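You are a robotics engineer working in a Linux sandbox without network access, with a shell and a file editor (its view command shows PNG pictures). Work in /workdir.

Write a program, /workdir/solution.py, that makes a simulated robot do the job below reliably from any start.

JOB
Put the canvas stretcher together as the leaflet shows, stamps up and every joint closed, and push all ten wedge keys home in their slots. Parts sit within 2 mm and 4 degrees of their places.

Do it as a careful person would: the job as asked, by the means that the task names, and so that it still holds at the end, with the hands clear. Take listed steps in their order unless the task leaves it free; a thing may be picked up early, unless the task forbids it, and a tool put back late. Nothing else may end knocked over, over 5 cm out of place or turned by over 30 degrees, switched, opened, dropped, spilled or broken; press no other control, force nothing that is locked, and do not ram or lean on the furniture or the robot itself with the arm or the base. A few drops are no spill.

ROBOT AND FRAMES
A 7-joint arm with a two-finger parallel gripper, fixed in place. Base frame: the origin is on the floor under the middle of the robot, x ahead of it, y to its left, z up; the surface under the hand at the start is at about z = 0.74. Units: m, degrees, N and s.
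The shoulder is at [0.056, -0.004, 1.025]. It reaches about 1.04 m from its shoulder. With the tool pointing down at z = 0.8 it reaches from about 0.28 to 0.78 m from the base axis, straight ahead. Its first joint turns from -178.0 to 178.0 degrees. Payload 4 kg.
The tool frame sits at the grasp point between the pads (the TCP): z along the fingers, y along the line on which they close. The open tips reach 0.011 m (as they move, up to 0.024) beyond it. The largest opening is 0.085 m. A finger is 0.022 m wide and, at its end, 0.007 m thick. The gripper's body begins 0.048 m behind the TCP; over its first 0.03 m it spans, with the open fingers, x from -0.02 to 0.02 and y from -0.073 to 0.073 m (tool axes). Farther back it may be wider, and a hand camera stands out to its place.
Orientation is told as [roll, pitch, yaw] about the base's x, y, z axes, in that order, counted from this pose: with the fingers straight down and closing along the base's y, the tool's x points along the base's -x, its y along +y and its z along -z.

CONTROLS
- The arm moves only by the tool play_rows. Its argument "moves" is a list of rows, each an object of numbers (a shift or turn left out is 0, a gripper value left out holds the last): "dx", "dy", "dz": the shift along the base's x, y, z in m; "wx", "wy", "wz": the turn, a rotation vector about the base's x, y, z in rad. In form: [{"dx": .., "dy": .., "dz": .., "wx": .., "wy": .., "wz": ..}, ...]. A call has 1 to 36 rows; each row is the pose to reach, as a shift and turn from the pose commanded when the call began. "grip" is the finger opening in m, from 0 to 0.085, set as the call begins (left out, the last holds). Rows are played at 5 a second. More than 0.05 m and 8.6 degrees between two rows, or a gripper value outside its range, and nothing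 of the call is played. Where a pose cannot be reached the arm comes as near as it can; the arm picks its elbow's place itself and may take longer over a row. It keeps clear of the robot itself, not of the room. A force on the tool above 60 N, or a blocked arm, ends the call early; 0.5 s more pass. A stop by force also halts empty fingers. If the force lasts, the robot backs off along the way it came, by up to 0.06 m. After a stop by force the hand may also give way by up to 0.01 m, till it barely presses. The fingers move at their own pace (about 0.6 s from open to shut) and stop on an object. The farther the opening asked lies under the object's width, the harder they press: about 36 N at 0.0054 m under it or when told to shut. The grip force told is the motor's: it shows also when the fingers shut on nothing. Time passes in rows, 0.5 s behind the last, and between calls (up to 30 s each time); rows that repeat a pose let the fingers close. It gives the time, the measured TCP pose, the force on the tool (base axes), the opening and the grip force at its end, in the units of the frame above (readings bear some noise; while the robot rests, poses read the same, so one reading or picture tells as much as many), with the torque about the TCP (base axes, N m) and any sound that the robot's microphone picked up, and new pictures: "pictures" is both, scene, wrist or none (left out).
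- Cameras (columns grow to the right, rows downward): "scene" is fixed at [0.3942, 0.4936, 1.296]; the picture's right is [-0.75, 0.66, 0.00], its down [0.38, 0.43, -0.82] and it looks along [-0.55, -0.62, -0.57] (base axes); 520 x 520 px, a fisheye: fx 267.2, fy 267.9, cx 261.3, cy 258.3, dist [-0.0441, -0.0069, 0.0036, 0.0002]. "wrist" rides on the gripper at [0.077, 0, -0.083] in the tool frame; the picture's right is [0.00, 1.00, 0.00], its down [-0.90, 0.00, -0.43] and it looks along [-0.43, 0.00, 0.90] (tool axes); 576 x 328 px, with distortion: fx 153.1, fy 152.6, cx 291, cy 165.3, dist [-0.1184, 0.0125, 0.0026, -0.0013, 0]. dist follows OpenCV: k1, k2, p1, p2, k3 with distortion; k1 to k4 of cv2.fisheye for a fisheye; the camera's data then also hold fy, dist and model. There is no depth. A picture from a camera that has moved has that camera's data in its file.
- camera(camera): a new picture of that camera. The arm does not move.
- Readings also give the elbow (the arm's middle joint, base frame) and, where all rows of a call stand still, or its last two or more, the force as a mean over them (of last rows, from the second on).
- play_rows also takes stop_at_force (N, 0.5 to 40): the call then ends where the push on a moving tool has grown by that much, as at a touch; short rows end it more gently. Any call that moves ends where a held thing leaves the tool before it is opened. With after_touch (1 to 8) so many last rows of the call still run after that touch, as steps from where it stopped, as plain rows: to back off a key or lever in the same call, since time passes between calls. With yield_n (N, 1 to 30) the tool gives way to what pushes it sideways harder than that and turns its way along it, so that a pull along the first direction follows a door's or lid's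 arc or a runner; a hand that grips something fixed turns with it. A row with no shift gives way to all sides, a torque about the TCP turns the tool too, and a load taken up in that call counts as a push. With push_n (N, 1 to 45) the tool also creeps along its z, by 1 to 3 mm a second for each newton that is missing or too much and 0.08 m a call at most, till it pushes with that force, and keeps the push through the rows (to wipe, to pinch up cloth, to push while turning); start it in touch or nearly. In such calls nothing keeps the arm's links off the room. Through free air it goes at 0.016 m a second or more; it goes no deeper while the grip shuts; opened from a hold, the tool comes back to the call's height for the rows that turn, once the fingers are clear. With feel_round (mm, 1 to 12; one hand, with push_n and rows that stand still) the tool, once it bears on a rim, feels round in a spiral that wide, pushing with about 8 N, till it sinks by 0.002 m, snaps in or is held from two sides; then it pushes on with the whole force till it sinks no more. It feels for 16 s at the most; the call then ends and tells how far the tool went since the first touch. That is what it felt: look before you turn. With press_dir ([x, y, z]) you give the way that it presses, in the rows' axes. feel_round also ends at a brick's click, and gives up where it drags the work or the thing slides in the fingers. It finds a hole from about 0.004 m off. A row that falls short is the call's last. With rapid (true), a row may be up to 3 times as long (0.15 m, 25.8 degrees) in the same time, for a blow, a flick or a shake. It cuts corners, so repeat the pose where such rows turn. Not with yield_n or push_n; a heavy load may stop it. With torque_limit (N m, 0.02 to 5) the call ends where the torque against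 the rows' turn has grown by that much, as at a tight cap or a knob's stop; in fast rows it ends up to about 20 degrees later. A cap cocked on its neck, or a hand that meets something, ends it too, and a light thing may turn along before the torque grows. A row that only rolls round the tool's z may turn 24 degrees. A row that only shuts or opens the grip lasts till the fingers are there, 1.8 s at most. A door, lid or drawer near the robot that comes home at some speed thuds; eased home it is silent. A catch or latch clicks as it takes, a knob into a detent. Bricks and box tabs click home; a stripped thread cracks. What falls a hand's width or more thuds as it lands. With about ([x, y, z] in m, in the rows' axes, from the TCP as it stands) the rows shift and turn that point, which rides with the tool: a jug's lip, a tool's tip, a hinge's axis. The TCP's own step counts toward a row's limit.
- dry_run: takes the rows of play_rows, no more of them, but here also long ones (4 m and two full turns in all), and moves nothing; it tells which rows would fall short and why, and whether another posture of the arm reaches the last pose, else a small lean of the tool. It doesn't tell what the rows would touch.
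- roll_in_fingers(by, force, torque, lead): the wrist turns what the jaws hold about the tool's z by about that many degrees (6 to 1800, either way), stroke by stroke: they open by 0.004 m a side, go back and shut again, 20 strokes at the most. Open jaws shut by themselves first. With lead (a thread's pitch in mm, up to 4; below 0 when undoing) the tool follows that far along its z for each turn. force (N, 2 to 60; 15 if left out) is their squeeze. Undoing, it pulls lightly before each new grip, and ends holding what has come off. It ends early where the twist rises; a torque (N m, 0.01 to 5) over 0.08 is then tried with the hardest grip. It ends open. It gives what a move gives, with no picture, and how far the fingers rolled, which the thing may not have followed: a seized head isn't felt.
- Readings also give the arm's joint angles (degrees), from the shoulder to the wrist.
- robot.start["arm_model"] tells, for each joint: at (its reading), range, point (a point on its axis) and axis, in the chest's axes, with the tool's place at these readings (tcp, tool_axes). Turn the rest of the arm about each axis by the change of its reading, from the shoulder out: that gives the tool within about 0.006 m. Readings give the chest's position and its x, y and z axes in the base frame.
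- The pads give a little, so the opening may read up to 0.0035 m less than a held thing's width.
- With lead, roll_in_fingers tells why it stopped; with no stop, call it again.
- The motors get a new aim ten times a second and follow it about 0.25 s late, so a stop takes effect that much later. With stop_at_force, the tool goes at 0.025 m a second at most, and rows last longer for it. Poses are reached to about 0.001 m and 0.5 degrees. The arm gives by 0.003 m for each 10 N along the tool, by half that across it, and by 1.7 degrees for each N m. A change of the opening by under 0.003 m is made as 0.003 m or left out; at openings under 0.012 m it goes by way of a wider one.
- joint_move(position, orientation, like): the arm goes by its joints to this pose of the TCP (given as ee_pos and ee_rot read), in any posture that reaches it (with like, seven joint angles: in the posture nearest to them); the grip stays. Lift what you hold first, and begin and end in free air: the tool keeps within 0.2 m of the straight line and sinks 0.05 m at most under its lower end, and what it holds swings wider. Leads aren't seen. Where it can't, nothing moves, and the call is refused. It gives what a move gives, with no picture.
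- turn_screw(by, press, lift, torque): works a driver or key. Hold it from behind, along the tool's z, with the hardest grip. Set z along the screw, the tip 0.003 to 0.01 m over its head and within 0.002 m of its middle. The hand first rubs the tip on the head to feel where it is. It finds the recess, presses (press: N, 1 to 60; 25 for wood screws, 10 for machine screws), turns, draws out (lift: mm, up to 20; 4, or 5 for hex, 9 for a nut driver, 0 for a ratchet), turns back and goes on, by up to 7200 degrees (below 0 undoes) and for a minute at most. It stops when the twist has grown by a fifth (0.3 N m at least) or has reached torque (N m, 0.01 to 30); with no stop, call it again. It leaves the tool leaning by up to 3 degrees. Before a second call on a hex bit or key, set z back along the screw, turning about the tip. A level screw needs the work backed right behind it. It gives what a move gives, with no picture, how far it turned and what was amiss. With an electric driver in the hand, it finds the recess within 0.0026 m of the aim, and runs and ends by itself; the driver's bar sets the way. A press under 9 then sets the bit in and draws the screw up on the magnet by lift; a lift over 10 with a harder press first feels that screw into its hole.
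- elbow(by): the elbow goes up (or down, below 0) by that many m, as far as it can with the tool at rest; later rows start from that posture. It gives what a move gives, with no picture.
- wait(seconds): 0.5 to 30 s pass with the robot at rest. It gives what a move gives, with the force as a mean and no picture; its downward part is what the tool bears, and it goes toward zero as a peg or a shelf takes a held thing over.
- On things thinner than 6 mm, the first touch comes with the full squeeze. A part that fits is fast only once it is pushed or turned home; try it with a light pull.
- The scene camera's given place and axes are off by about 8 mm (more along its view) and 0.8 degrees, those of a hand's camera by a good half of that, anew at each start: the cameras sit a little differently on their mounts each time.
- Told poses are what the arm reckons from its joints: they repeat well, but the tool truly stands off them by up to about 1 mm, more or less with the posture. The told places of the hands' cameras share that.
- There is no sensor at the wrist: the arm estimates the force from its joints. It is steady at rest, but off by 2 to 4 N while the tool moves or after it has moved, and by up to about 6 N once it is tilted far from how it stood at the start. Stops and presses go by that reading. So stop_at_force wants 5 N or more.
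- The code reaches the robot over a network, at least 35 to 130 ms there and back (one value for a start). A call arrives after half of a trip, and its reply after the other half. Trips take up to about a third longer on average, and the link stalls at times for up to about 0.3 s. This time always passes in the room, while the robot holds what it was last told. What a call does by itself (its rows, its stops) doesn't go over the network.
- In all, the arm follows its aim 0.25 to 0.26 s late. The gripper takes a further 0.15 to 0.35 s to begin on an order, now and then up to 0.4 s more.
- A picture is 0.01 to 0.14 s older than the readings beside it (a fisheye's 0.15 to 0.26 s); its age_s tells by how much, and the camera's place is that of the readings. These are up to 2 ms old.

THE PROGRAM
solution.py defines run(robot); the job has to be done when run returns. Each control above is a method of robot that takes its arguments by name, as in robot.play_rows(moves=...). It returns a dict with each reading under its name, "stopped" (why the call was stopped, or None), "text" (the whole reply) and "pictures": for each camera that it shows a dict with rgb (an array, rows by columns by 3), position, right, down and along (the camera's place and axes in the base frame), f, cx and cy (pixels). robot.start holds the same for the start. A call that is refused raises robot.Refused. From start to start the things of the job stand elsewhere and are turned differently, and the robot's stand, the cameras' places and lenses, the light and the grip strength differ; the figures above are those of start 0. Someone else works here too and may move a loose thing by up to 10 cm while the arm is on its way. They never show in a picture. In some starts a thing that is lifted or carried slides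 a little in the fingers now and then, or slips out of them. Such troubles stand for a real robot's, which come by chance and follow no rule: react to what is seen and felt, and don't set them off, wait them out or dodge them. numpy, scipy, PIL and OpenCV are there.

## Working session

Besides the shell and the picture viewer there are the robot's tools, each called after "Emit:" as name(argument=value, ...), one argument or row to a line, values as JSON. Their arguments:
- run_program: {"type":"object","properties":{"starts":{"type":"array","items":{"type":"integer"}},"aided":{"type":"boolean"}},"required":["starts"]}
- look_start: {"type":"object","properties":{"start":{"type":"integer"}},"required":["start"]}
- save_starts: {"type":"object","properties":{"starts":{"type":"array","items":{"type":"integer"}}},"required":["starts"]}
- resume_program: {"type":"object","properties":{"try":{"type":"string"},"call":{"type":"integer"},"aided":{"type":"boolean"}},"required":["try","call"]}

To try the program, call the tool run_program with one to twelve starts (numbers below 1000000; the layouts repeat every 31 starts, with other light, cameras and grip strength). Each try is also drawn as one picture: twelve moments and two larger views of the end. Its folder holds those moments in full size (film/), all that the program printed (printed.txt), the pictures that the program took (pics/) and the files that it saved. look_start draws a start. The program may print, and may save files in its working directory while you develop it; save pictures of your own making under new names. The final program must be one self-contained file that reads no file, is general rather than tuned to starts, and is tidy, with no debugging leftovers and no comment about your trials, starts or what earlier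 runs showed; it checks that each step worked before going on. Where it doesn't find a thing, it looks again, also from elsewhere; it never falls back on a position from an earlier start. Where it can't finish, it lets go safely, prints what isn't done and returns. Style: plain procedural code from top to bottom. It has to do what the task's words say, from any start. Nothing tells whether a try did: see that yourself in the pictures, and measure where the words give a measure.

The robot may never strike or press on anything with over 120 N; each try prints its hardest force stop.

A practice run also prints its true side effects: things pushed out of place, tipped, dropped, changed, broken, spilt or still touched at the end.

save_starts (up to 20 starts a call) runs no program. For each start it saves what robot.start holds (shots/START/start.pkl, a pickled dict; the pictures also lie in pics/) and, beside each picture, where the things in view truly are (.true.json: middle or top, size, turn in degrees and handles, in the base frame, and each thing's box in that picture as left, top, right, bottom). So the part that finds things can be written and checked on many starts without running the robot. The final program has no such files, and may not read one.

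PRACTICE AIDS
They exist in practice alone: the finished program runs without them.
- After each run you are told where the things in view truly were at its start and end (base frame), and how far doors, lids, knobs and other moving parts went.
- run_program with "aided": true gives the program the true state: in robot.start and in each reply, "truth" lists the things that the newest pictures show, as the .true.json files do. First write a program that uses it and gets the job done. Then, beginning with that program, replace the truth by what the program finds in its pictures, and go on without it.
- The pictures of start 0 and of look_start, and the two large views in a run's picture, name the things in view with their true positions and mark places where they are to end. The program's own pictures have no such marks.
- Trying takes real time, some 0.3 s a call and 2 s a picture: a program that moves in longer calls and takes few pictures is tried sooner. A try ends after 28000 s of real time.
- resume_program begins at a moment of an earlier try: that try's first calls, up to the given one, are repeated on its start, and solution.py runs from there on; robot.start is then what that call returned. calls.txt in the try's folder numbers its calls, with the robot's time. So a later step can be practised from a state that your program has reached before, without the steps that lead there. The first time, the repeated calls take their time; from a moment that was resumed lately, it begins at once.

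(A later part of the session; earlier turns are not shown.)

```bash
cd /workdir; cat src/c_motion.py; cat src/d_job.py
```

```text
# ---------------------------------------------------------------- the arm

def tcp():
    return np.array(now['ee_pos'], float)


def tool():
    return Rotation.from_euler('xyz', now['ee_rot'], degrees=True).as_matrix() @ np.diag([-1.0, 1.0, -1.0])


def orient(heading, lean=(0.0, 0.0)):
    """Tool axes with the camera's side at this heading and the fingers leaning (forward, left)."""
    return (Rotation.from_rotvec([0, 0, heading]) * Rotation.from_rotvec([lean[1], -lean[0], 0])).as_matrix() @ DOWN


def heading_and_lean(axes):
    turn = Rotation.from_matrix(axes @ DOWN)
    heading = wrap(2 * np.arctan2(*turn.as_quat()[2:]))
    swing = (Rotation.from_rotvec([0, 0, -heading]) * turn).as_rotvec()
    return heading, np.array([-swing[1], swing[0]])


def azimuth(point):
    return np.arctan2(point[1] - SHOULDER[1], point[0] - SHOULDER[0])


def radius(point):
    return np.hypot(point[0] - SHOULDER[0], point[1] - SHOULDER[1])


def finger_reach(opening):
    """How far the fingertips stand beyond the TCP."""
    return np.interp(opening, [0, 0.012, 0.024, 0.03, 0.04, 0.06, 0.085],
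                     [0.0227, 0.0231, 0.0228, 0.0224, 0.0212, 0.0177, 0.0098])


def strain(point, axes):
    """Zero for an easy pose. From about 1 on it is out of reach, awkward or too near the leaflet."""
    wrist = point - HAND * axes[:, 2]
    arm = wrist - SHOULDER
    span = np.linalg.norm(arm)
    total = max(0, span - 0.70) / 0.026 + max(0, 0.28 - span) / 0.028 + max(0, 0.22 - radius(wrist)) / 0.04
    span = np.clip(span, 0.2, 0.73)
    slope = np.arctan2(arm[2], radius(wrist)) - np.arccos((span ** 2 + FOREARM ** 2 - UPPER_ARM ** 2) / (2 * span * FOREARM))
    out = unit(azimuth(wrist))
    bend = axes[:, 2] @ (np.sin(slope) * out - np.cos(slope) * UP)
    sideways = abs(axes[:, 2] @ np.cross(UP, out))
    total += max(0, 0.25 - (np.hypot(bend, sideways) if bend > 0 else sideways + 2 * bend)) / 0.15
    if 'leaflet' in world:
        left, right, front = world['leaflet']
        hand = np.array([(0.095, 0.04, -0.075), (0.095, -0.04, -0.075), (0, 0.065, -0.05), (0, -0.065, -0.05),
                         (0, 0.05, -0.2), (0, -0.05, -0.2), (0.05, 0, -0.2)]) @ axes.T + point
        x, y, z = put(inverse(world['bench']), hand).T
        gap = np.max([left - x, x - right, front + 0.45 * (z - TABLE) - y, z - TABLE - 0.27], 0).min()
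        total += max(0, 0.015 - gap) / 0.015
    return total


def play(robot, shifts, turns=None, **options):
    turns = np.zeros((len(shifts), 3)) if turns is None else turns
    rows = [dict(zip(('dx', 'dy', 'dz', 'wx', 'wy', 'wz'), map(float, [*d, *w]))) for d, w in zip(shifts, turns)]
    now.update(robot.play_rows(moves=rows, **options))
    if now['stopped'] and 'stop_at_force' not in options:
        print('  stopped:', now['stopped'])


def shift(robot, by, axes=None, step=0.03, **options):
    """Move in a straight line, and turn a little to the given axes. Tells how far the tool really went."""
    before = tcp()
    turn = np.zeros(3) if axes is None else Rotation.from_matrix(axes @ tool().T).as_rotvec()
    count = int(max(1, np.ceil(np.linalg.norm(by) / step), np.ceil(np.linalg.norm(turn) / 0.08)))
    share = np.arange(1, count + 1)[:, None] / count
    play(robot, share * by, share * turn, **options)
    return tcp() - before


def move(robot, point, axes=None, **options):
    shift(robot, point - tcp(), axes, **options)


def settle(robot, point, axes, within=0.0006):
    for _ in range(3):
        if np.linalg.norm(point - tcp()) < within and Rotation.from_matrix(axes @ tool().T).magnitude() < 0.009:
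            return
        move(robot, point, axes)


def grip(robot, opening):
    play(robot, np.zeros((4, 3)), grip=float(opening))


def feel(robot, by, force=5):
    """Move slowly until something resists. Tells whether it did."""
    shift(robot, by, step=0.008, stop_at_force=force)
    return bool(now['stopped'])


def route(start, end, clear_of):
    """Points of a way from start to end that stays clear_of in front of the fence and off the robot."""
    corners = [start, end]
    if 'bench' in world:
        a, b = put(inverse(world['bench']), corners)
        if np.hypot(*(a - b)[:2]) > 0.12 or clear_of > 0.1:
            corners = [start, *put(world['bench'], [(p[0], min(p[1], -clear_of), p[2]) for p in (a, b)]), end]
    return np.array(corners if len(corners) == 4 else [start, start, end, end])


def travel(robot, point, axes, clear_of=0.06, speed=0.044, about=np.zeros(3), **options):
    """A long move above the things on the table. All turning is done on the middle leg of the way.

    The route is that of the point about, given in the tool's axes."""
    start, start_axes = tcp(), tool()
    (heading, lean), (end_heading, end_lean) = heading_and_lean(start_axes), heading_and_lean(axes)
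    swing = wrap(azimuth(point - HAND * axes[:, 2]) - azimuth(start - HAND * start_axes[:, 2]))
    joint = np.radians(now['joint angles'][6])
    turn = min((wrap(end_heading - heading) + k * 2 * np.pi for k in (0, -1, 1)),
               key=lambda t: max(abs(joint + t - swing), 3.3) + 0.01 * abs(t))
    corners = route(start + start_axes @ about, point + axes @ about, clear_of if abs(turn) > 0.1 else min(clear_of, 0.1))
    nearest = min(radius(corners[0]), radius(corners[3]), 0.33)
    poses = []
    for leg in range(3):
        a, b = corners[leg], corners[leg + 1]
        size = np.linalg.norm(b - a) / speed
        if leg == 1:
            size += max(0.01, np.hypot(turn, np.linalg.norm(end_lean - lean)) / (3.1 * speed) - 0.5 * size)
        for t in np.linspace(0, 1, int(np.ceil(size)) + 1)[1:]:
            done = (0, t, 1)[leg]
            r = orient(heading + turn * done, lean + (end_lean - lean) * done)
            p = a + (b - a) * t
            p = p + unit(azimuth(p)) * max(0, nearest - radius(p))
            poses.append((p - r @ about, r))
    rows, last = [], (start, start_axes)
    for p, r in poses:
        delta = Rotation.from_matrix(r @ last[1].T).as_rotvec()
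        count = int(max(1, np.ceil(np.linalg.norm(p - last[0]) / 0.048), np.ceil(np.linalg.norm(delta) / 0.145)))
        rows += [(last[0] + (p - last[0]) * i / count, Rotation.from_rotvec(delta * i / count).as_matrix() @ last[1])
                 for i in range(1, count + 1)]
        last = (p, r)
    origin = (start, start_axes)
    while rows:
        count = 1
        while count < min(36, len(rows)) and Rotation.from_matrix(rows[count][1] @ origin[1].T).magnitude() < 3.0:
            count += 1
        chunk, rows = rows[:count], rows[count:]
        play(robot, [p - origin[0] for p, _ in chunk],
             [Rotation.from_matrix(r @ origin[1].T).as_rotvec() for _, r in chunk], **options)
        origin = chunk[-1]
        if now['stopped']:
            return False
    return True


def straighten(robot, point, axes):
    """Go by the joints to a high pose, with the elbow up and the wrist not wound round."""
    angles = Rotation.from_matrix(axes @ np.diag([-1.0, 1.0, -1.0])).as_euler('xyz', degrees=True)
    try:
        now.update(robot.joint_move(position=[float(x) for x in point], orientation=[float(x) for x in angles],
                                    like=[float(np.degrees(azimuth(point))), 15, 0, 90, 0, 75, 0]))
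    except robot.Refused:
        travel(robot, point, axes)


def rise(robot, height=0.815):
    if tcp()[2] < height - 0.002:
        shift(robot, UP * (height - tcp()[2]))


def picture(robot):
    return make_view(robot.camera(camera='wrist')['pictures']['wrist'])


def look_at(robot, point, height, headings):
    """Take a picture of a point from about that height, with the camera's side at one of the headings if it can."""
    options = []
    for extra, heading in [(0.02 * i, h) for i, h in enumerate(headings)] + [(0.8, azimuth(point))]:
        for forward in (0, 0.15, 0.3, 0.45, 0.6, -0.15):
            for up in (0, 0.04, 0.08):
                axes = orient(heading, (forward, 0))
                place = np.array([*point[:2], BAR_TOP]) - axes[:, 2] * (height + up) - axes @ CAMERA
                cost = extra + 2 * abs(forward) + 4 * up + 2 * strain(place, axes) + wound(place, heading)
                options.append((cost + 50 * max(0, 0.812 - place[2]), place, axes))
    _, place, axes = min(options, key=lambda option: option[0])
    rise(robot)
    if not travel(robot, place, axes):
        recover(robot)
        travel(robot, place, axes)
    return picture(robot)


def wound(point, heading):
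    """A small cost for a heading that winds the wrist to near its end."""
    return 0.3 * max(0, abs(wrap(heading - azimuth(point))) - 1.6)


def recover(robot):
    """Get back into an easy posture high over the table."""
    rise(robot, 0.9)
    heading = np.clip(wrap(azimuth(tcp()) - world['bench'][2] - QUARTER), -0.8, 0.8) + world['bench'][2] + QUARTER
    straighten(robot, np.array([SHOULDER[0], SHOULDER[1], 1.0]) + 0.42 * unit(heading), orient(heading))


# ---------------------------------------------------------------- where things are

def high_view(robot, heading, distance, lean):
    straighten(robot, np.array([SHOULDER[0], SHOULDER[1], 1.07]) + distance * unit(heading), orient(heading, (lean, 0)))
    return picture(robot)


def search_fence(robot):
    views = []
    for distance, lean in ((0.42, 0.2), (0.48, 0.35)):
        for pair in ((-30, 15), (55, -70), (-110, 100)):
            views += [high_view(robot, np.radians(heading), distance, lean) for heading in pair]
            bench = find_fence(views)
            if bench is not None:
                return bench
    raise RuntimeError('the fence was not found')


def survey(robot):
    """Pictures of the whole table."""
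    rise(robot, 0.9)
    ahead = world['bench'][2] + QUARTER
    return ([high_view(robot, ahead + np.radians(side), 0.32, 0.0) for side in (-60, -20, 20, 60)]
            + [high_view(robot, ahead + np.radians(side), 0.53, 0.33) for side in (50, 17, -17, -50)])


def take_stock(views):
    """Note the loose bars and keys that the pictures of the whole table show."""
    middle, size = on_bench((np.mean(TABLE_X), np.mean(TABLE_Y), 0)), (1.45, 0.75)
    placed = list(world['placed'].values())
    bars = [bar for bar in find_bars(views, middle, size)
            if all(part_distance(p, spine(bar['kind'], bar['pose'])).min() > 0 for p in placed)]
    world['bars'] = []
    for kind, count in (('long', 2), ('short', 2), ('cross', 1)):
        count -= sum(p['kind'] == kind for p in placed)
        world['bars'] += [bar for bar in bars if bar['kind'] == kind][:count]
    keys = [key for key in find_keys(views, middle, size, 0.002) if not in_a_slot(key['pose'])]
    world['keys'] = [key for key in keys if key['score'] > 0.45][:len(SLOTS) - len(world['filled'])]
    return len(world['bars']) + len(placed) == len(PLACES) and len(world['keys']) + len(world['filled']) == len(SLOTS)


def calibrate(robot, far_views):
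    """Find the hand camera's true place by looking at the bars from several places and sides."""
    centre = on_bench((0.175, -0.15, 0))
    for bar in sorted(world['bars'], key=lambda b: np.hypot(*(b['pose'] - centre)[:2])):
        ahead = azimuth(bar['pose'])
        views = [look_at(robot, bar['pose'] + aside * unit(ahead + np.radians(turn) + QUARTER), height, [ahead + np.radians(turn)])
                 for turn, height, aside in ((-125, 0.16, 0.05), (-75, 0.26, -0.05), (-25, 0.16, 0.06),
                                             (25, 0.26, -0.06), (75, 0.16, 0.05), (125, 0.22, -0.05))]
        world['mount'] = np.zeros(7)
        count, error = fit_mount(far_views + views, [dict(b) for b in world['bars'] if b['score'] > 0.5])
        print('camera mount', np.round(world['mount'], 4), count, round(error, 2))
        if count > 800 and error < 0.3 and np.abs(world['mount'][3:6]).max() < 0.035:
            return
    raise RuntimeError('the hand camera could not be calibrated')


def see_bar(robot, bar):
    """Look at a loose bar from above and note its pose and its slotted side. Follows it if it has been moved."""
    kind = bar['kind']
    others = [p for p in world['bars'] + list(world['placed'].values()) if p is not bar]
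    low = height = {'long': 0.24, 'short': 0.2, 'cross': 0.2}[kind]
    for attempt in range(5):
        pose = bar['pose']
        view = look_at(robot, pose, height, [pose[2] + QUARTER, pose[2] - QUARTER])
        found = [b for b in find_bars([view], pose, (LENGTH[kind] + 0.3, 0.45)) if b['kind'] == kind and b['score'] > 0.5
                 and all(p['kind'] != kind or np.hypot(*(p['pose'] - b['pose'])[:2]) > 0.025 for p in others)]
        if not found:
            if height > low:
                return False
            height = 0.4
            continue
        seen = min(found, key=lambda b: np.hypot(*(b['pose'] - pose)[:2]))['pose']
        seen, share = fit([view], seen, bar_edges(kind), BRIGHT)
        side = stamp_side(view, seen) if kind != 'cross' else np.cos(seen[2] - pose[2])
        bar['pose'] = compose(seen, (0, 0, np.pi * (side < 0)))
        close = np.hypot(*(seen - pose)[:2]) < 0.025 and abs(np.sin(seen[2] - pose[2])) < 0.2 and (height <= low or attempt > 2)
        print(f'  {kind} bar at', np.round(bar['pose'], 4), f'edges {share:.2f} stamp {side:.2f}')
        if close and share > 0.5 and (abs(side) > 0.12 or kind == 'cross'):
            return True
        height = low - 0.01 * attempt
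    return False


def track_bar(robot, bar):
    """As see_bar, but searches the whole table for a bar that is gone."""
    for _ in range(3):
        if see_bar(robot, bar):
            return
        old = world['bars']
        take_stock(survey(robot))
        for known in sorted(old, key=lambda b: b is bar):
            same = [b for b in world['bars'] if b['kind'] == known['kind']]
            if same:
                seen = min(same, key=lambda b: np.hypot(*(b['pose'] - known['pose'])[:2]))
                world['bars'] = [b for b in world['bars'] if b is not seen]
                known['pose'] = compose(seen['pose'], (0, 0, np.pi * (np.cos(seen['pose'][2] - known['pose'][2]) < 0)))
        world['bars'] = old
    raise RuntimeError(f'a {bar["kind"]} bar was not found')


# ---------------------------------------------------------------- carrying bars

def obstacle_distance(points, but=None):
    """Distance from the nearest bar or key, the keys' rests included."""
    bars = [part_distance(p, points) for p in world['bars'] + list(world['placed'].values()) if p is not but]
    keys = [box_distance(key['pose'], 0.048, 0.046, points) for key in world['keys'] if key is not but]
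    rests = [box_distance(pose, 0.024, 0.052, points) for pose in world['rests']]
    return np.min(bars + keys + rests + [np.ones(np.shape(points)[:-1])], 0)


def hold_pose(pose, hold):
    """TCP and tool axes that hold a part of this pose. A hold is (offset, turn, lean, opening, tip height)."""
    offset, turn, lean, opening, height = hold
    axes = orient(pose[2] + turn, lean)
< truncated lines 319-421 >
....003, offsets)
    if best[1] > 0.9:
        best = choose_hold(bar, [bar['pose'], goal], TABLE + 0.003, offsets, (0, 0.1, -0.1, 0.2, -0.2, 0.3, -0.3))
    return best


def free_places(bar):
    """Poses where a bar is out of the way and easy to reach, the best first."""
    kind = bar['kind']
    grid = np.stack(np.meshgrid(np.arange(*TABLE_X, 0.015), np.arange(*TABLE_Y, 0.015)), -1).reshape(-1, 2)
    centres = put(world['bench'], grid)
    distance = np.linalg.norm(centres - SHOULDER[:2], axis=1)
    centres, distance = centres[(distance > 0.31) & (distance < 0.68)], distance[(distance > 0.31) & (distance < 0.68)]
    left, right, front = world['leaflet']
    found = []
    for angle in bar['pose'][2] + np.radians(np.arange(-90, 90, 15)):
        points = centres[:, None] + spine(kind, (0, 0, angle))
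        x, y = np.moveaxis(put(inverse(world['bench']), points), -1, 0)
        room = np.min([obstacle_distance(points, bar), fence_distance(points),
                       box_distance(on_bench((0.178, -0.14, 0)), 0.37, 0.32, points),
                       np.max([left - x, x - right, front - y], 0) - 0.03,
                       x - TABLE_X[0], TABLE_X[1] - x, y - TABLE_Y[0] + 0.005], 0).min(1) - WIDTH[kind] / 2
        cost = (np.linalg.norm(centres - bar['pose'][:2], axis=1) + 0.05 * abs(angle - bar['pose'][2])
                + 25 * np.maximum(0, 0.035 - room) + 2 * np.maximum(0, distance - 0.6))
        found += [(cost[i], np.array([*centres[i], angle])) for i in np.argsort(cost)[:4] if room[i] > 0.012]
    return [pose for _, pose in sorted(found, key=lambda f: f[0])]


def park(robot, bar):
    """Lay a bar aside, within easy reach."""
    for _ in range(4):
        track_bar(robot, bar)
        options = []
        for goal in free_places(bar)[:16]:
            options.append((*carrying_hold(bar, goal), goal))
            if options[-1][1] < 0.9:
                break
        if not options:
            break
        _, _, hold, goal = min(options, key=lambda option: option[1])
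        print(f'laying a {bar["kind"]} bar aside')
        if carry_bar(robot, bar, goal, hold):
            return
    raise RuntimeError(f'a {bar["kind"]} bar could not be laid aside')


def ready_pose(name):
    """Where a bar is laid before it is slid into its place, in the bench frame."""
    return np.array(PLACES[name]) + {'far': (0.022, -0.02, 0), 'left': (0.02, -0.055, 0), 'right': (0.003, -0.055, 0),
                                     'middle': (0.002, -0.035, 0), 'near': (0.002, -0.053, 0)}[name]


def in_the_way(bar, name):
    lane = np.vstack([spine(bar['kind'], on_bench(pose)) for pose in (PLACES[name], ready_pose(name))])
    return [other for other in world['bars']
            if other is not bar and part_distance(other, lane).min() < WIDTH[bar['kind']] / 2 + 0.017]


def bring(robot, bar, name):
    """Get a bar to lie ready in front of its place, the right way round."""
    ready = on_bench(ready_pose(name))
    for _ in range(8):
        for other in in_the_way(bar, name):
            park(robot, other)
        track_bar(robot, bar)
        if bar['kind'] == 'cross' and np.cos(bar['pose'][2] - ready[2]) < 0:
            bar['pose'] = compose(bar['pose'], (0, 0, np.pi))
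        x, y, angle = relative(world['bench'], bar['pose']) - ready_pose(name)
        if name == 'far' and np.hypot(x, y) < 0.05 and abs(wrap(angle)) < 0.1:
            return
        if abs(x) < 0.012 and -0.02 < y < 0.008 and abs(wrap(angle)) < 0.06:
            return
        goals = [ready] + [compose(ready, (0, 0, np.pi))] * (bar['kind'] == 'cross')
        _, worst, hold, goal = min(((*carrying_hold(bar, goal), goal) for goal in goals), key=lambda option: option[0])
        if worst > 0.9 and radius(bar['pose']) > 0.68 or hold[2][1]:
            park(robot, bar)
        else:
            carry_bar(robot, bar, goal, hold)
    raise RuntimeError(f'the {name} bar could not be laid ready')


# ---------------------------------------------------------------- joining bars

def bench_axes():
    return unit(world['bench'][2]), unit(world['bench'][2] + QUARTER)


def bench_x(point):
    return put(inverse(world['bench']), point[:2])[0]


def bench_y(point):
    return put(inverse(world['bench']), point[:2])[1]


def held_point(local):
    return tcp() + tool() @ local


def take_for_sliding(robot, bar, name, offsets, height):
    """Grip a bar that lies ready and square it with the bench.

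    Returns the tool axes to keep, and the bar's middle in the tool's axes."""
    goal = on_bench(PLACES[name])
    hold = choose_hold(bar, [bar['pose'], goal], height, offsets, turns=(0.0,) if name == 'middle' else (0.0, np.pi))[2]
    if not grasp_bar(robot, bar, hold):
        return None, None
    middle = tool().T @ (np.array([*bar['pose'][:2], TABLE + 0.01]) - tcp()) * (1, 0, 1)
    axes = hold_pose(goal, hold)[1]
    shift(robot, held_point(middle) - tcp() - axes @ middle - UP * 0.001, axes)
    return axes, middle


def slide_to(robot, local, axes, x, y, step=0.01):
    """Slide the held bar on the table until a point of it is at (x, y) of the bench."""
    right, ahead = bench_axes()
    point = tcp() + axes @ local
    shift(robot, right * (x - bench_x(point)) + ahead * (y - bench_y(point)), axes, step)


def press(robot, direction, distance, force=7):
    """Slide the held bar until it meets something, and bear on the table again."""
    for _ in range(4):
        before = tcp()
        if not feel(robot, direction * distance, force):
            return False
        gone = (tcp() - before) @ direction
        distance = max(0.008, distance - gone)
        shift(robot, -UP * 0.0008)
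        if gone < 0.0012:
            break
    return True


def note_placed(bar, name, pose):
    world['bars'] = [b for b in world['bars'] if b is not bar]
    bar['pose'] = pose
    world['placed'][name] = bar


def lay_first_bar(robot, bar):
    """Slide the first long bar into the fence's corner, leaving a little play at its end."""
    right, ahead = bench_axes()
    for _ in range(4):
        bring(robot, bar, 'far')
        axes, middle = take_for_sliding(robot, bar, 'far', (0, 0.03, -0.03, 0.06, -0.06), FENCE_TOP + 0.0025)
        if axes is None:
            continue
        slide_to(robot, middle, axes, 0.178, -0.023)
        press(robot, -right, 0.012)
        shift(robot, right * 0.002)
        press(robot, ahead, 0.012)
        let_go(robot, 0.05)
        track_bar(robot, bar)
        x, y, angle = relative(on_bench(PLACES['far']), bar['pose'])
        print(f'first long bar: {1000 * x:.1f} and {1000 * y:.1f} mm from the corner, {np.degrees(angle):.2f} degrees')
        if -0.001 < x < 0.005 and abs(y) < 0.003 and abs(angle) < 0.015:
            return note_placed(bar, 'far', bar['pose'])
    raise RuntimeError('the first long bar is not in the corner')


def see_placed(view, name, sides='both', ends=False):
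    bar = world['placed'][name]
    pose, share = fit([view], bar['pose'], bar_edges(bar['kind'], sides, ends), BRIGHT)
    if share > 0.25:
        bar['pose'] = pose if ends else compose(pose, (relative(pose, bar['pose'])[0], 0, 0))
    return share > 0.25


def see_far_bar(robot):
    view = look_at(robot, world['placed']['far']['pose'], 0.19, [world['bench'][2] + QUARTER])
    see_placed(view, 'far', ends=True)
    return world['placed']['far']['pose']


def find_way_in(robot, local, axes, x, face, step=0.0007):
    """Slide a point of the held bar through the mouth of a joint at (x, face), trying to both sides of x."""
    right, ahead = bench_axes()
    for side in (0, 1, -1, 0, 2, -2, 1, -1, 3, -3, 4, -4):
        lane = x + side * step
        slide_to(robot, local, axes, lane, face - 0.007)
        lag = 0.0
        while lag < 0.003:
            point = held_point(local)
            if bench_y(point) > face + 0.004:
                return True
            free = bench_y(point) < face - 0.0005
            lag += 0.002 - shift(robot, ahead * 0.002 + right * (lane - bench_x(point)) * free, axes if free else None) @ ahead
        print(f'  the tenon missed at {1000 * (lane - x):.1f} mm')
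        face = 0.5 * (face + bench_y(held_point(local)))
        shift(robot, -ahead * lag)
    return False


def join_bar(robot, bar, name):
    """Slide a short bar or the crossbar into the first long bar."""
    right, ahead = bench_axes()
    length = LENGTH[bar['kind']]
    for attempt in range(4):
        bring(robot, bar, name)
        far = see_far_bar(robot)
        x = bench_x(far) + PLACES[name][0] - 0.175 + {'left': -0.001, 'right': 0.001, 'middle': 0}[name]
        face = bench_y(far) - 0.02
        forward = np.sign(unit(bar['pose'][2]) @ ahead)
        offsets = (0.04, 0.02) if name == 'middle' else (0, 0.02 * forward, -0.02 * forward)
        axes, middle = take_for_sliding(robot, bar, name, offsets, FENCE_TOP + 0.0025 if name == 'left' else TABLE + 0.003)
        if axes is None:
            continue
        tip = middle + axes.T @ ahead * length / 2
        entered = find_way_in(robot, tip, axes, x, face)
        if entered:
            press(robot, ahead, (length - BODY) / 2 + 0.004)
        gap = face - BODY / 2 - bench_y(held_point(middle))
        print(f'{name} bar: {1000 * gap:.1f} mm short of its place')
        if entered and gap < 0.0025:
            pose = np.array([*held_point(middle)[:2], on_bench(PLACES[name])[2]])
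            let_go(robot, WIDTH[bar['kind']] + 0.01)
            return note_placed(bar, name, pose)
        slide_to(robot, tip, axes, bench_x(held_point(tip)), face - 0.015)
        slide_to(robot, middle, axes, *ready_pose(name)[:2])
        bar['pose'] = np.array([*held_point(middle)[:2], bar['pose'][2]])
        let_go(robot, WIDTH[bar['kind']] + 0.01)
    raise RuntimeError(f'the {name} bar would not go into the long bar')


def near_end_x(name):
    bar = world['placed'][name]
    ends = put(bar['pose'], [(end * LENGTH[bar['kind']] / 2, 0) for end in (-1, 1)])
    return bench_x(min(ends, key=bench_y))


def close_frame(robot, bar):
    """Slide the second long bar onto the three tenons."""
    right, ahead = bench_axes()
    for attempt in range(4):
        bring(robot, bar, 'near')
        view = look_at(robot, on_bench((0.177, -0.2, 0)), 0.22, [world['bench'][2] + QUARTER, world['bench'][2] - QUARTER])
        for name in ('left', 'right', 'middle'):
            see_placed(view, name, 'both' if name == 'middle' else 'outer')
        bar['pose'] = fit([view], bar['pose'], bar_edges('long'), BRIGHT)[0]
        left_x, middle_x, right_x = [near_end_x(name) for name in ('left', 'middle', 'right')]
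        home = bench_y(world['placed']['far']['pose']) - 0.2
        print(f'tenons at {1000 * left_x:.1f}, {1000 * middle_x:.1f} and {1000 * right_x:.1f} mm')
        axes, middle = take_for_sliding(robot, bar, 'near', (-0.045, 0.045, -0.07, 0.07), TABLE + 0.003)
        if axes is None:
            continue
        entered = find_way_in(robot, middle, axes, (left_x + right_x) / 2, home - 0.04, 0.001)
        entered = entered and find_way_in(robot, middle, axes, middle_x, home - 0.018)
        if entered:
            press(robot, ahead, 0.02)
        gap = home - bench_y(held_point(middle))
        print(f'second long bar: {1000 * gap:.1f} mm short of its place')
        if entered and gap < 0.003:
            pose = np.array([*held_point(middle)[:2], on_bench(PLACES['near'])[2]])
            let_go(robot, 0.05)
            return note_placed(bar, 'near', pose)
        slide_to(robot, middle, axes, bench_x(held_point(middle)), ready_pose('near')[1])
        bar['pose'] = np.array([*held_point(middle)[:2], bar['pose'][2]])
        let_go(robot, 0.05)
    raise RuntimeError('the second long bar would not go onto the tenons')


def push(robot, point, heading, tip_height, start, distance, force):
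    """Push at a point with the edge of the shut fingers, from start before it to distance past it at most."""
    direction = unit(heading)
    options = []
    for turn in (0, np.pi):
        for forward in (0, 0.1, -0.1, 0.2, -0.2):
            axes = orient(heading + turn, (forward, 0))
            tips = np.array([*point[:2], tip_height + 0.011 * abs(forward)]) - direction * (0.011 + start)
            place = tips - finger_reach(0) * axes[:, 2]
            options.append((2 * abs(forward) + strain(place, axes) + wound(place, heading + turn), place, axes))
    _, place, axes = min(options, key=lambda option: option[0])
    rise(robot)
    if not travel(robot, place + UP * (0.805 - place[2]), axes, grip=0.0):
        return recover(robot)
    move(robot, place + UP * (BAR_TOP + 0.005 - tip_height), axes)
    if not feel(robot, place - tcp(), 6):
        feel(robot, direction * (start + distance), force)
        shift(robot, -direction * 0.004)
    rise(robot)


def see_frame(robot):
    """Measure the five bars. Returns how far the worst one is from its place, reckoned from the first."""
    ahead = world['bench'][2] + QUARTER
    view = look_at(robot, on_bench((0.175, -0.125, 0)), 0.27, [ahead])
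    seen = [see_placed(view, name, 'both' if name == 'middle' else 'outer', name in ('far', 'near')) for name in PLACES]
    frame = compose(world['placed']['far']['pose'], inverse(PLACES['far']))
    worst = 0.0 if all(seen) else 1.0
    for name, bar in world['placed'].items():
        x, y, angle = relative(compose(frame, PLACES[name]), bar['pose'])
        if bar['kind'] != 'long':
            bar['pose'] = compose(bar['pose'], (-x, 0, 0))
            x = 0
        worst = max(worst, abs(x), abs(y) + abs(angle) * LENGTH[bar['kind']] / 2)
        print(f'  {name} {1000 * x:.1f} {1000 * y:.1f} {np.degrees(angle):.2f}')
    return worst


def tighten(robot):
    """Push the frame together against the fence until every joint is closed."""
    ahead = world['bench'][2] + QUARTER
    for _ in range(3):
        for name in ('near', 'right', 'near'):
            point = put(world['placed'][name]['pose'], (0, 0.02))
            push(robot, point, ahead if name == 'near' else ahead + QUARTER, TABLE + 0.004, 0.01, 0.02, 10)
        worst = see_frame(robot)
        print(f'frame: the worst bar is {1000 * worst:.1f} mm from its place')
        if worst < 0.0014:
            return
    raise RuntimeError('the joints would not close')


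def build_frame(robot):
    def effort(bar, name):
        x, y, angle = relative(on_bench(PLACES[name]), bar['pose'])
        return np.hypot(x, y) + 0.1 * abs(np.sin(angle)) + len(in_the_way(bar, name))

    def loose(kind):
        return [bar for bar in world['bars'] if bar['kind'] == kind]

    lay_first_bar(robot, min(loose('long'), key=lambda bar: effort(bar, 'far')))
    while loose('short'):
        join_bar(robot, *min(((bar, name) for bar in loose('short') for name in ('left', 'right')
                              if name not in world['placed']), key=lambda choice: effort(*choice)))
    join_bar(robot, loose('cross')[0], 'middle')
    close_frame(robot, loose('long')[0])
    tighten(robot)
```

```bash
cd /workdir; cat src/e_keys.py src/f_run.py src/z_debug.py mk.sh res.py
```

```text
# ---------------------------------------------------------------- picking keys up

def mouth(slot):
    """The middle of a slot's mouth, facing into the slot."""
    return compose(world['placed'][slot[0]]['pose'], (slot[1], -0.02, QUARTER))


def home_pose(slot):
    return compose(mouth(slot), (KEY_DEPTH - LENGTH['key'] / 2, 0, 0))


def in_a_slot(pose):
    return any(np.hypot(*(home_pose(slot) - pose)[:2]) < 0.02 for slot in world['filled'])


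def see_key(robot, key):
    """Look at a loose key from above and note its pose. Follows it if it has been moved."""
    top = key.get('floor', REST_TOP) + KEY_THICK
    for height, size, step in ((0.14, 0.13, 0.001), (0.28, 0.32, 0.0015), (0.14, 0.13, 0.001)):
        pose = key['pose']
        view = look_at(robot, pose, height, [pose[2], pose[2] + QUARTER, pose[2] - QUARTER])
        found = [k for k in find_keys([view], pose, (size, size), step, top) if k['score'] > 0.42 and not in_a_slot(k['pose'])
                 and all(other is key or np.hypot(*(other['pose'] - k['pose'])[:2]) > 0.015 for other in world['keys'])]
        if found:
            seen = min(found, key=lambda k: np.hypot(*(k['pose'] - pose)[:2]))
            key['pose'], share = fit([view], seen['pose'], key_edges(top), ORANGE, (4, 3, 2), oblique=0.5)
            print('  key at', np.round(key['pose'], 4), f'shape {seen["score"]:.2f} edges {share:.2f}')
            if height < 0.2 and np.hypot(*(key['pose'] - pose)[:2]) < 0.025:
                return True
        elif height > 0.2:
            break
    return False


def key_hold(pose, floor, turn, lean):
    """TCP, tool axes and opening that hold a key: by its wide end, or by both ends if turn is a quarter."""
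    by_ends = abs(np.sin(turn)) > 0.5
    width = LENGTH['key'] if by_ends else WIDTH['key']
    axes = orient(pose[2] + turn, (lean, 0))
    pad = np.array([(x, 0, finger_reach(width) - z) for x in np.linspace(-0.011, 0.011, 12)
                    for z in np.linspace(0, 0.02, 21)]) @ axes.T
    z = (max(TABLE + 0.001, floor - 0.005) if by_ends else floor + 0.0005) - pad[:, 2].min()
    contact = pad[np.abs(pad[:, 2] + z - floor - KEY_THICK / 2) < KEY_THICK / 2].mean(0)
    return np.array([*put(pose, (0 if by_ends else -KEY_GRIP, 0)) - contact[:2], z]), axes, width


def key_hold_cost(key, turn, lean):
    point, axes, width = key_hold(key['pose'], key.get('floor', REST_TOP), turn, lean)
    fingers = np.array([(x, side * (width / 2 + y), finger_reach(width))
                        for x in (-0.011, 0, 0.011) for y in (0.003, 0.012) for side in (-1, 1)]) @ axes.T + point
    others = [k for k in world['keys'] if k is not key] + list(world['placed'].values())
    others += [{'kind': 'key', 'pose': home_pose(slot)} for slot in world['filled']]
    room = min([part_distance(other, fingers).min() for other in others if part_distance(other, key['pose'][:2]) > 0]
               + [fence_distance(fingers).min() if fence_distance(key['pose'][:2]) > 0 else 1])
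    return max(strain(point, axes), strain(point + UP * 0.03, axes)) + 300 * max(0, 0.001 - room)


def grasp_key(robot, key, turn=0.0, lean=0.0):
    """Go down on a key and shut the fingers. Tells whether they hold it."""
    point, axes, width = key_hold(key['pose'], key.get('floor', REST_TOP), turn, lean)
    down = axes[:, 2] / -axes[2, 2]
    if not travel(robot, point - down * (0.8 - point[2]), axes, grip=width + 0.01):
        recover(robot)
        return False
    clear = max(0.006, BAR_TOP + 0.003 - key.get('floor', REST_TOP))
    move(robot, point - down * clear, axes)
    if feel(robot, point + down * 0.012 * (turn == 0 and lean == 0) - tcp(), 5):
        shift(robot, UP * 0.0015)
    grip(robot, 0)
    if abs(now['opening'] - width) < 0.003:
        shift(robot, UP * (CARRY - tcp()[2]), step=0.015)
        return True
    print('  the key is not between the fingers')
    let_go(robot, width + 0.01)
    return False


def window(slot):
    """The middle of the free space in the frame's window next to a slot."""
    return on_bench((0.113 if bench_x(mouth(slot)) < 0.175 else 0.237, -0.12, 0))


def lay_key(robot, key, slot, turn=0.0, lean=0.0):
    """Lay the held key down in the frame's window, where it is easy to take. Tells whether it got there."""
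    options = []
    for angle in world['bench'][2] + np.radians(np.arange(0, 360, 30)):
        pose = np.array([*window(slot)[:2], wrap(angle)])
        point, axes, width = key_hold(pose, TABLE, turn, lean)
        cost = 3 * strain(point, axes) + wound(point, angle + turn) + wound(point, angle)
        options.append((cost + 0.05 * abs(wrap(angle - key['pose'][2])), pose, point, axes))
    _, pose, point, axes = min(options, key=lambda option: option[0])
    rise(robot, CARRY)
    travel(robot, point + UP * (CARRY - point[2]), axes, speed=0.035)
    held = holding(width)
    if held:
        move(robot, point + UP * 0.008, axes)
        if feel(robot, -UP * 0.016, 5):
            shift(robot, UP * 0.0008)
        key.update(pose=pose, floor=TABLE)
    let_go(robot, width + 0.01)
    return held


def fetch_key(robot, key, slot):
    """Bring a key that an upright hand cannot take into the frame's window. Tells whether it is still known where it is."""
    holds = [(turn, lean) for turn in (QUARTER, -QUARTER, 0.0, np.pi) for lean in np.arange(0, 0.8, 0.08)]
    costs = [key_hold_cost(key, *hold) for hold in holds]
    costs = [cost + 10 * max(0, cost - 0.9) + 2 * lean + 0.3 * (abs(np.sin(turn)) < 0.5) + 1.5 * key.get('tried', []).count(turn)
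             for cost, (turn, lean) in zip(costs, holds)]
    turn, lean = holds[int(np.argmin(costs))]
    print(f'fetching a key, hand turned by {np.degrees(turn):.0f} and leaning by {np.degrees(lean):.0f} degrees')
    if grasp_key(robot, key, turn, lean):
        return lay_key(robot, key, slot, turn, lean)
    key['tried'] = key.get('tried', []) + [turn]
    return True


# ---------------------------------------------------------------- pushing keys home

def see_side(robot, name):
    """Measure one side of the frame from above, the hand turned as it is to put keys into that side."""
    bar = world['placed'][name]
    view = look_at(robot, put(bar['pose'], (0, -0.025)), 0.17, [bar['pose'][2] + QUARTER])
    if bar['kind'] == 'long':
        see_placed(view, name, ends=True)
    else:
        for other in (name, 'far', 'near'):
            see_placed(view, other, 'outer')
        middle = (world['placed']['far']['pose'] + world['placed']['near']['pose']) / 2
        bar['pose'] = compose(bar['pose'], (relative(bar['pose'], middle)[0], 0, 0))
    return view


def key_error(view, slot):
    """How a key in a slot stands off its home, as (deeper, to the left, turn). None if there is no key."""
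    home, top = home_pose(slot), TABLE + slot[2] + KEY_THICK - 0.0007
    best = None
    for out in (0.0, 0.004, 0.008, 0.012, 0.016):
        shape = key_edges(top, tip=out - 0.001)
        pose, share = fit([view], compose(home, (-out, 0, 0)), shape, ORANGE, (3, 2), oblique=0.5)
        share = min(share, fit([view], pose, shape[shape[:, 3] < -0.9], ORANGE, (2,), oblique=0.5)[1])
        if share > 0.4 and (best is None or share > best[0] + 0.1):
            best = (share, relative(home, pose))
    return None if best is None else best[1]


def see_held_key(robot):
    """Measure the key in the fingers, which touches the table. Returns its pose, or None, and the picture."""
    view = picture(robot)
    guess = compose((*tcp()[:2], heading_and_lean(tool())[0]), (KEY_GRIP, 0, 0))
    pose, share = fit([view], guess, key_edges(TABLE + KEY_THICK, rear=-0.004), ORANGE, (7, 4, 2), oblique=0.5)
    x, y, angle = relative(guess, pose)
    print(f'  in the hand: {1000 * x:.1f} and {1000 * y:.1f} mm, {np.degrees(angle):.1f} degrees off, edges {share:.2f}')
    return (pose if share > 0.5 and abs(x) < 0.0045 and abs(angle) < 0.08 else None), view


def depth_of(tip, slot):
    return put(inverse(mouth(slot)), held_point(tip)[:2])[0]


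def run_up(robot, tip, slot, height):
    """Bring the held key's tip to the slot's mouth in small steps, keeping to its line and height."""
    line = mouth(slot)
    for _ in range(14):
        x, y, z = put(inverse(line), held_point(tip))
        if x > -0.002:
            return
        shift(robot, unit(line[2]) * min(0.002, -0.001 - x) - 0.5 * (unit(line[2] + QUARTER) * y + UP * (z - height)))


def find_slot(robot, tip, slot):
    """Put the held key's tip a little way into the slot, trying at several heights."""
    start = mouth(slot)
    ahead = unit(start[2])
    for up in (0, -0.0008, 0.0003, -0.0018):
        height = TABLE + slot[2] + up
        shift(robot, np.array([*put(mouth(slot), (-0.014, 0)), height]) - held_point(tip), step=0.015)
        run_up(robot, tip, slot, height)
        z = held_point(tip)[2]
        way = PROBE - depth_of(tip, slot)
        lag = way - shift(robot, ahead * way, step=0.001) @ ahead
        see_placed(picture(robot), slot[0])
        depth = depth_of(tip, slot)
        print(f'  at {1000 * (z - TABLE):.1f} mm the key is {1000 * depth:.1f} mm in')
        if depth > PROBE - 0.0017:
            return True
        shift(robot, -ahead * (lag + 0.003))
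        if relative(start, mouth(slot))[0] > 0.008:
            break
    return False


def insert_key(robot, key, slot):
    """Carry the held key to its slot and slide it in. Tells 'in', 'laid down' or 'lost'.

    The key first touches the table, tip foremost, which levels it and tells its height."""
    name, x, level = slot
    line = mouth(slot)
    ahead, axes = unit(line[2]), orient(line[2], (-0.012, 0))
    spot = compose(line if level == LOWER else mouth((name, 0.0)), (-0.018 - LENGTH['key'] / 2, 0, 0))
    point = key_hold(spot, TABLE, 0.0, 0.0)[0]
    if not travel(robot, point + UP * (CARRY - point[2]), axes, speed=0.035) and holding(WIDTH['key']):
        travel(robot, point + UP * (CARRY - point[2]), axes, speed=0.035)
    if holding(WIDTH['key']):
        feel(robot, point - UP * 0.008 - tcp(), 5)
    if not holding(WIDTH['key']):
        print('  the key has slipped out')
        let_go(robot, 0.03)
        return 'lost'
    pose, view = see_held_key(robot)
    see_placed(view, name)
    if pose is not None and abs(tcp()[2] - point[2]) < 0.0035:
        tip = tool().T @ (np.array([*put(pose, (LENGTH['key'] / 2, 0)), TABLE]) - tcp())
        turn = wrap(mouth(slot)[2] - pose[2])
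        shift(robot, UP * level, Rotation.from_rotvec(UP * turn).as_matrix() @ tool() if abs(turn) > 0.009 else None)
        if find_slot(robot, tip, slot):
            way = KEY_DEPTH - depth_of(tip, slot) + (0.005 if name in FENCED else -0.001)
            lag = way - shift(robot, ahead * way, step=0.002) @ ahead
            if lag > 0.001:
                shift(robot, -ahead * (lag + 0.001))
            let_go(robot, 0.03)
            return 'in'
        shift(robot, -ahead * 0.006)
    return 'laid down' if lay_key(robot, key, slot) else 'lost'


def pinch(robot, slot, out):
    """Squeeze a key home between its end and the bar's back, and press the bar against the frame."""
    name, x, level = slot
    span = WIDTH['long'] + LENGTH['key'] - KEY_DEPTH
    opening = min(0.085, span + 0.01 + 2 * out)
    middle = compose(mouth(slot), (WIDTH['long'] - span / 2, 0, 0))
    options = []
    for heading in (middle[2] + QUARTER, middle[2] - QUARTER):
        point = np.array([*middle[:2], TABLE + level - 0.002 * (level == LOWER) + finger_reach(span)])
        options.append((strain(point, orient(heading)) + wound(point, heading), point, orient(heading)))
    _, point, axes = min(options, key=lambda option: option[0])
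    if not travel(robot, point + UP * (0.8 - point[2]), axes, grip=float(opening)):
        return recover(robot)
    move(robot, point + UP * (BAR_TOP - TABLE - level + 0.004), axes)
    if not feel(robot, point - tcp(), 6):
        grip(robot, 0)
        print(f'  pinched to {1000 * now["opening"]:.1f} mm')
        feel(robot, -unit(middle[2]) * 0.02, 7)
    let_go(robot, span + 0.008)


def seat_key(robot, slot):
    """See that a key is home, and press it home if it is not. Tells whether there is a key in the slot."""
    for attempt in range(4):
        error = key_error(see_side(robot, slot[0]), slot)
        if error is None:
            return False
        x, y, angle = error
        print(f'  key {-1000 * x:.1f} mm short of home, {1000 * y:.1f} mm aside, {np.degrees(angle):.1f} degrees')
        if x > -0.0015 and abs(y) < 0.0013 and abs(angle) < 0.035 and (attempt or slot[0] in FENCED):
            return True
        if slot[0] in FENCED:
            rear = compose(home_pose(slot), (min(x, 0) - LENGTH['key'] / 2, 0, 0))
            push(robot, rear, rear[2], TABLE + slot[2] - 0.002 * (slot[2] == LOWER), 0.006, 0.008 - min(x, 0), 12)
        else:
            pinch(robot, slot, max(0, -x))
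    print('  this key may not be quite home')
    return True


def next_key(robot, slot):
    """The key to take next: any that lies astray, else the one easiest to reach."""
    for _ in range(3):
        if world['keys']:
            return min(world['keys'], key=lambda key: (
                any(np.hypot(*(key['pose'] - rest)[:2]) < 0.01 for rest in world['rests']), radius(key['pose'])))
        take_stock(survey(robot))
    raise RuntimeError('a key was not found')


def set_key(robot, slot):
    for _ in range(10):
        key = next_key(robot, slot)
        if not see_key(robot, key):
            outcome = 'lost'
        elif key_hold_cost(key, 0.0, 0.0) > 0.7 or key.get('tried', []).count(0.0) > 1:
            outcome = 'laid down' if fetch_key(robot, key, slot) else 'lost'
        elif grasp_key(robot, key):
            outcome = insert_key(robot, key, slot)
        else:
            key['tried'] = key.get('tried', []) + [0.0]
            continue
        if outcome == 'in' and seat_key(robot, slot):
            world['keys'] = [k for k in world['keys'] if k is not key]
            world['filled'].append(slot)
            return
        if outcome == 'laid down':
            key['tried'] = []
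        else:
            take_stock(survey(robot))
    raise RuntimeError(f'a key would not go into the {slot[0]} bar')


def set_keys(robot):
    for number, slot in enumerate(SLOTS):
        if slot in world['filled']:
            continue
        print(f'key {number + 1}')
        if not number or SLOTS[number - 1][0] != slot[0]:
            see_side(robot, slot[0])
        set_key(robot, slot)


# ---------------------------------------------------------------- the job

def assemble(robot):
    world['bench'] = search_fence(robot)
    views = survey(robot)
    world['leaflet'] = find_leaflet(views)
    take_stock(views)
    calibrate(robot, views)
    world['bench'] = fit(views, world['bench'], fence_edges(), BLUISH, (6, 4, 3, 2), oblique=1)[0]
    world['leaflet'] = find_leaflet(views)
    if not take_stock(views):
        take_stock(views + survey(robot))
    if len(world['bars']) < len(PLACES):
        raise RuntimeError('not all five bars were found')
    world['rests'] = [key['pose'] for key in world['keys']]
    print('bench', np.round(world['bench'], 4), 'leaflet', np.round(world['leaflet'], 3), len(world['keys']), 'keys')
    build_frame(robot)
    set_keys(robot)


def run(robot):
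    now.update(robot.start)
    world.clear()
    world.update(mount=np.zeros(7), bars=[], keys=[], rests=[], placed={}, filled=[])
    try:
        assemble(robot)
    except RuntimeError as trouble:
        print('not done:', trouble)


# ---------------------------------------------------------------- debug
import pickle as _pk, builtins as _b, traceback as _tb, sys as _sys
_log=open('log.txt','w'); _n=[0]
def print(*a):
    s=' '.join(map(str,a)); _log.write(f'## [{_n[0]}] {s}\n'); _log.flush()
class _R:
    def __init__(s,r): s.r=r; s.start=r.start; s.Refused=r.Refused
    def __getattr__(s,name):
        def call(**kw):
            out=getattr(s.r,name)(**kw); _n[0]+=1
            f=_sys._getframe(1); st=[]
            while f and len(st)<5: st.append(f.f_code.co_name); f=f.f_back
            st='<'.join(x for x in st if x not in('play','<listcomp>'))
            if 'ee_pos' in out:
                m=kw.get('moves',[{}])[-1]
                _log.write(f"{_n[0]} {out['clock']} {st} d={np.round([1000*m.get(k,0) for k in('dx','dy','dz')],1).tolist()} {out['ee_pos']} {out['ee_rot']} F{out['contact_force']} op{out['opening']} {[int(j) for j in out['joint angles']]} {(out['stopped'] or '')[:60]} {out.get('sound') or ''}\n")
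            else: _log.write(f'{_n[0]} PIC {st}\n')
            if out.get('truth'):
                _log.write('   T '+' '.join(f"{t['name'][0]}{t['centre']}{t['yaw']:.0f}/{t['tilt']}" for t in out['truth'] if t['name'][:4] in('long','shor','cros','wedg') and np.hypot(*(np.array(t['centre'][:2])-tcp()[:2]))<0.25)+'\n')
            return out
        return call
_run=run
def _wrap(name):
    f=globals()[name]
    def g(*a,**k):
        _pk.dump(world,open(f'w_{_n[0]:04d}_{name}.pkl','wb')); return f(*a,**k)
    globals()[name]=g
for _k in ('build_frame','join_bar','close_frame','tighten','set_keys','set_key'):
    if _k in globals(): _wrap(_k)
def run(robot):
    try: _run(_R(robot))
    except Exception: print(_tb.format_exc()); _b.print(_tb.format_exc())
    _pk.dump(world,open('w_end.pkl','wb')); _log.close()
    _b.print(''.join([l for l in open('log.txt') if l.startswith('##')][-1:]))
cd /workdir; cat src/a_head.py src/b_vision.py src/c_motion.py src/d_job.py src/e_keys.py src/f_run.py > solution.py
[ "$1" = final ] || cat src/z_debug.py >> solution.py
[ -n "$1" ] && [ "$1" != final ] && cat $1 >> solution.py
python -m pyflakes solution.py 2>/dev/null; python -m py_compile solution.py
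import sys,base64,os
b=base64.b64encode(open(sys.argv[1],'rb').read()).decode()
body=open(sys.argv[2]).read() if os.path.exists(sys.argv[2]) else '    '+sys.argv[2]
open('/workdir/x_res.py','w').write(f"\nimport base64\ndef assemble(robot):\n    world.update(_pk.loads(base64.b64decode('{b}')))\n{body}\n")
os.system('bash /workdir/mk.sh x_res.py')
```

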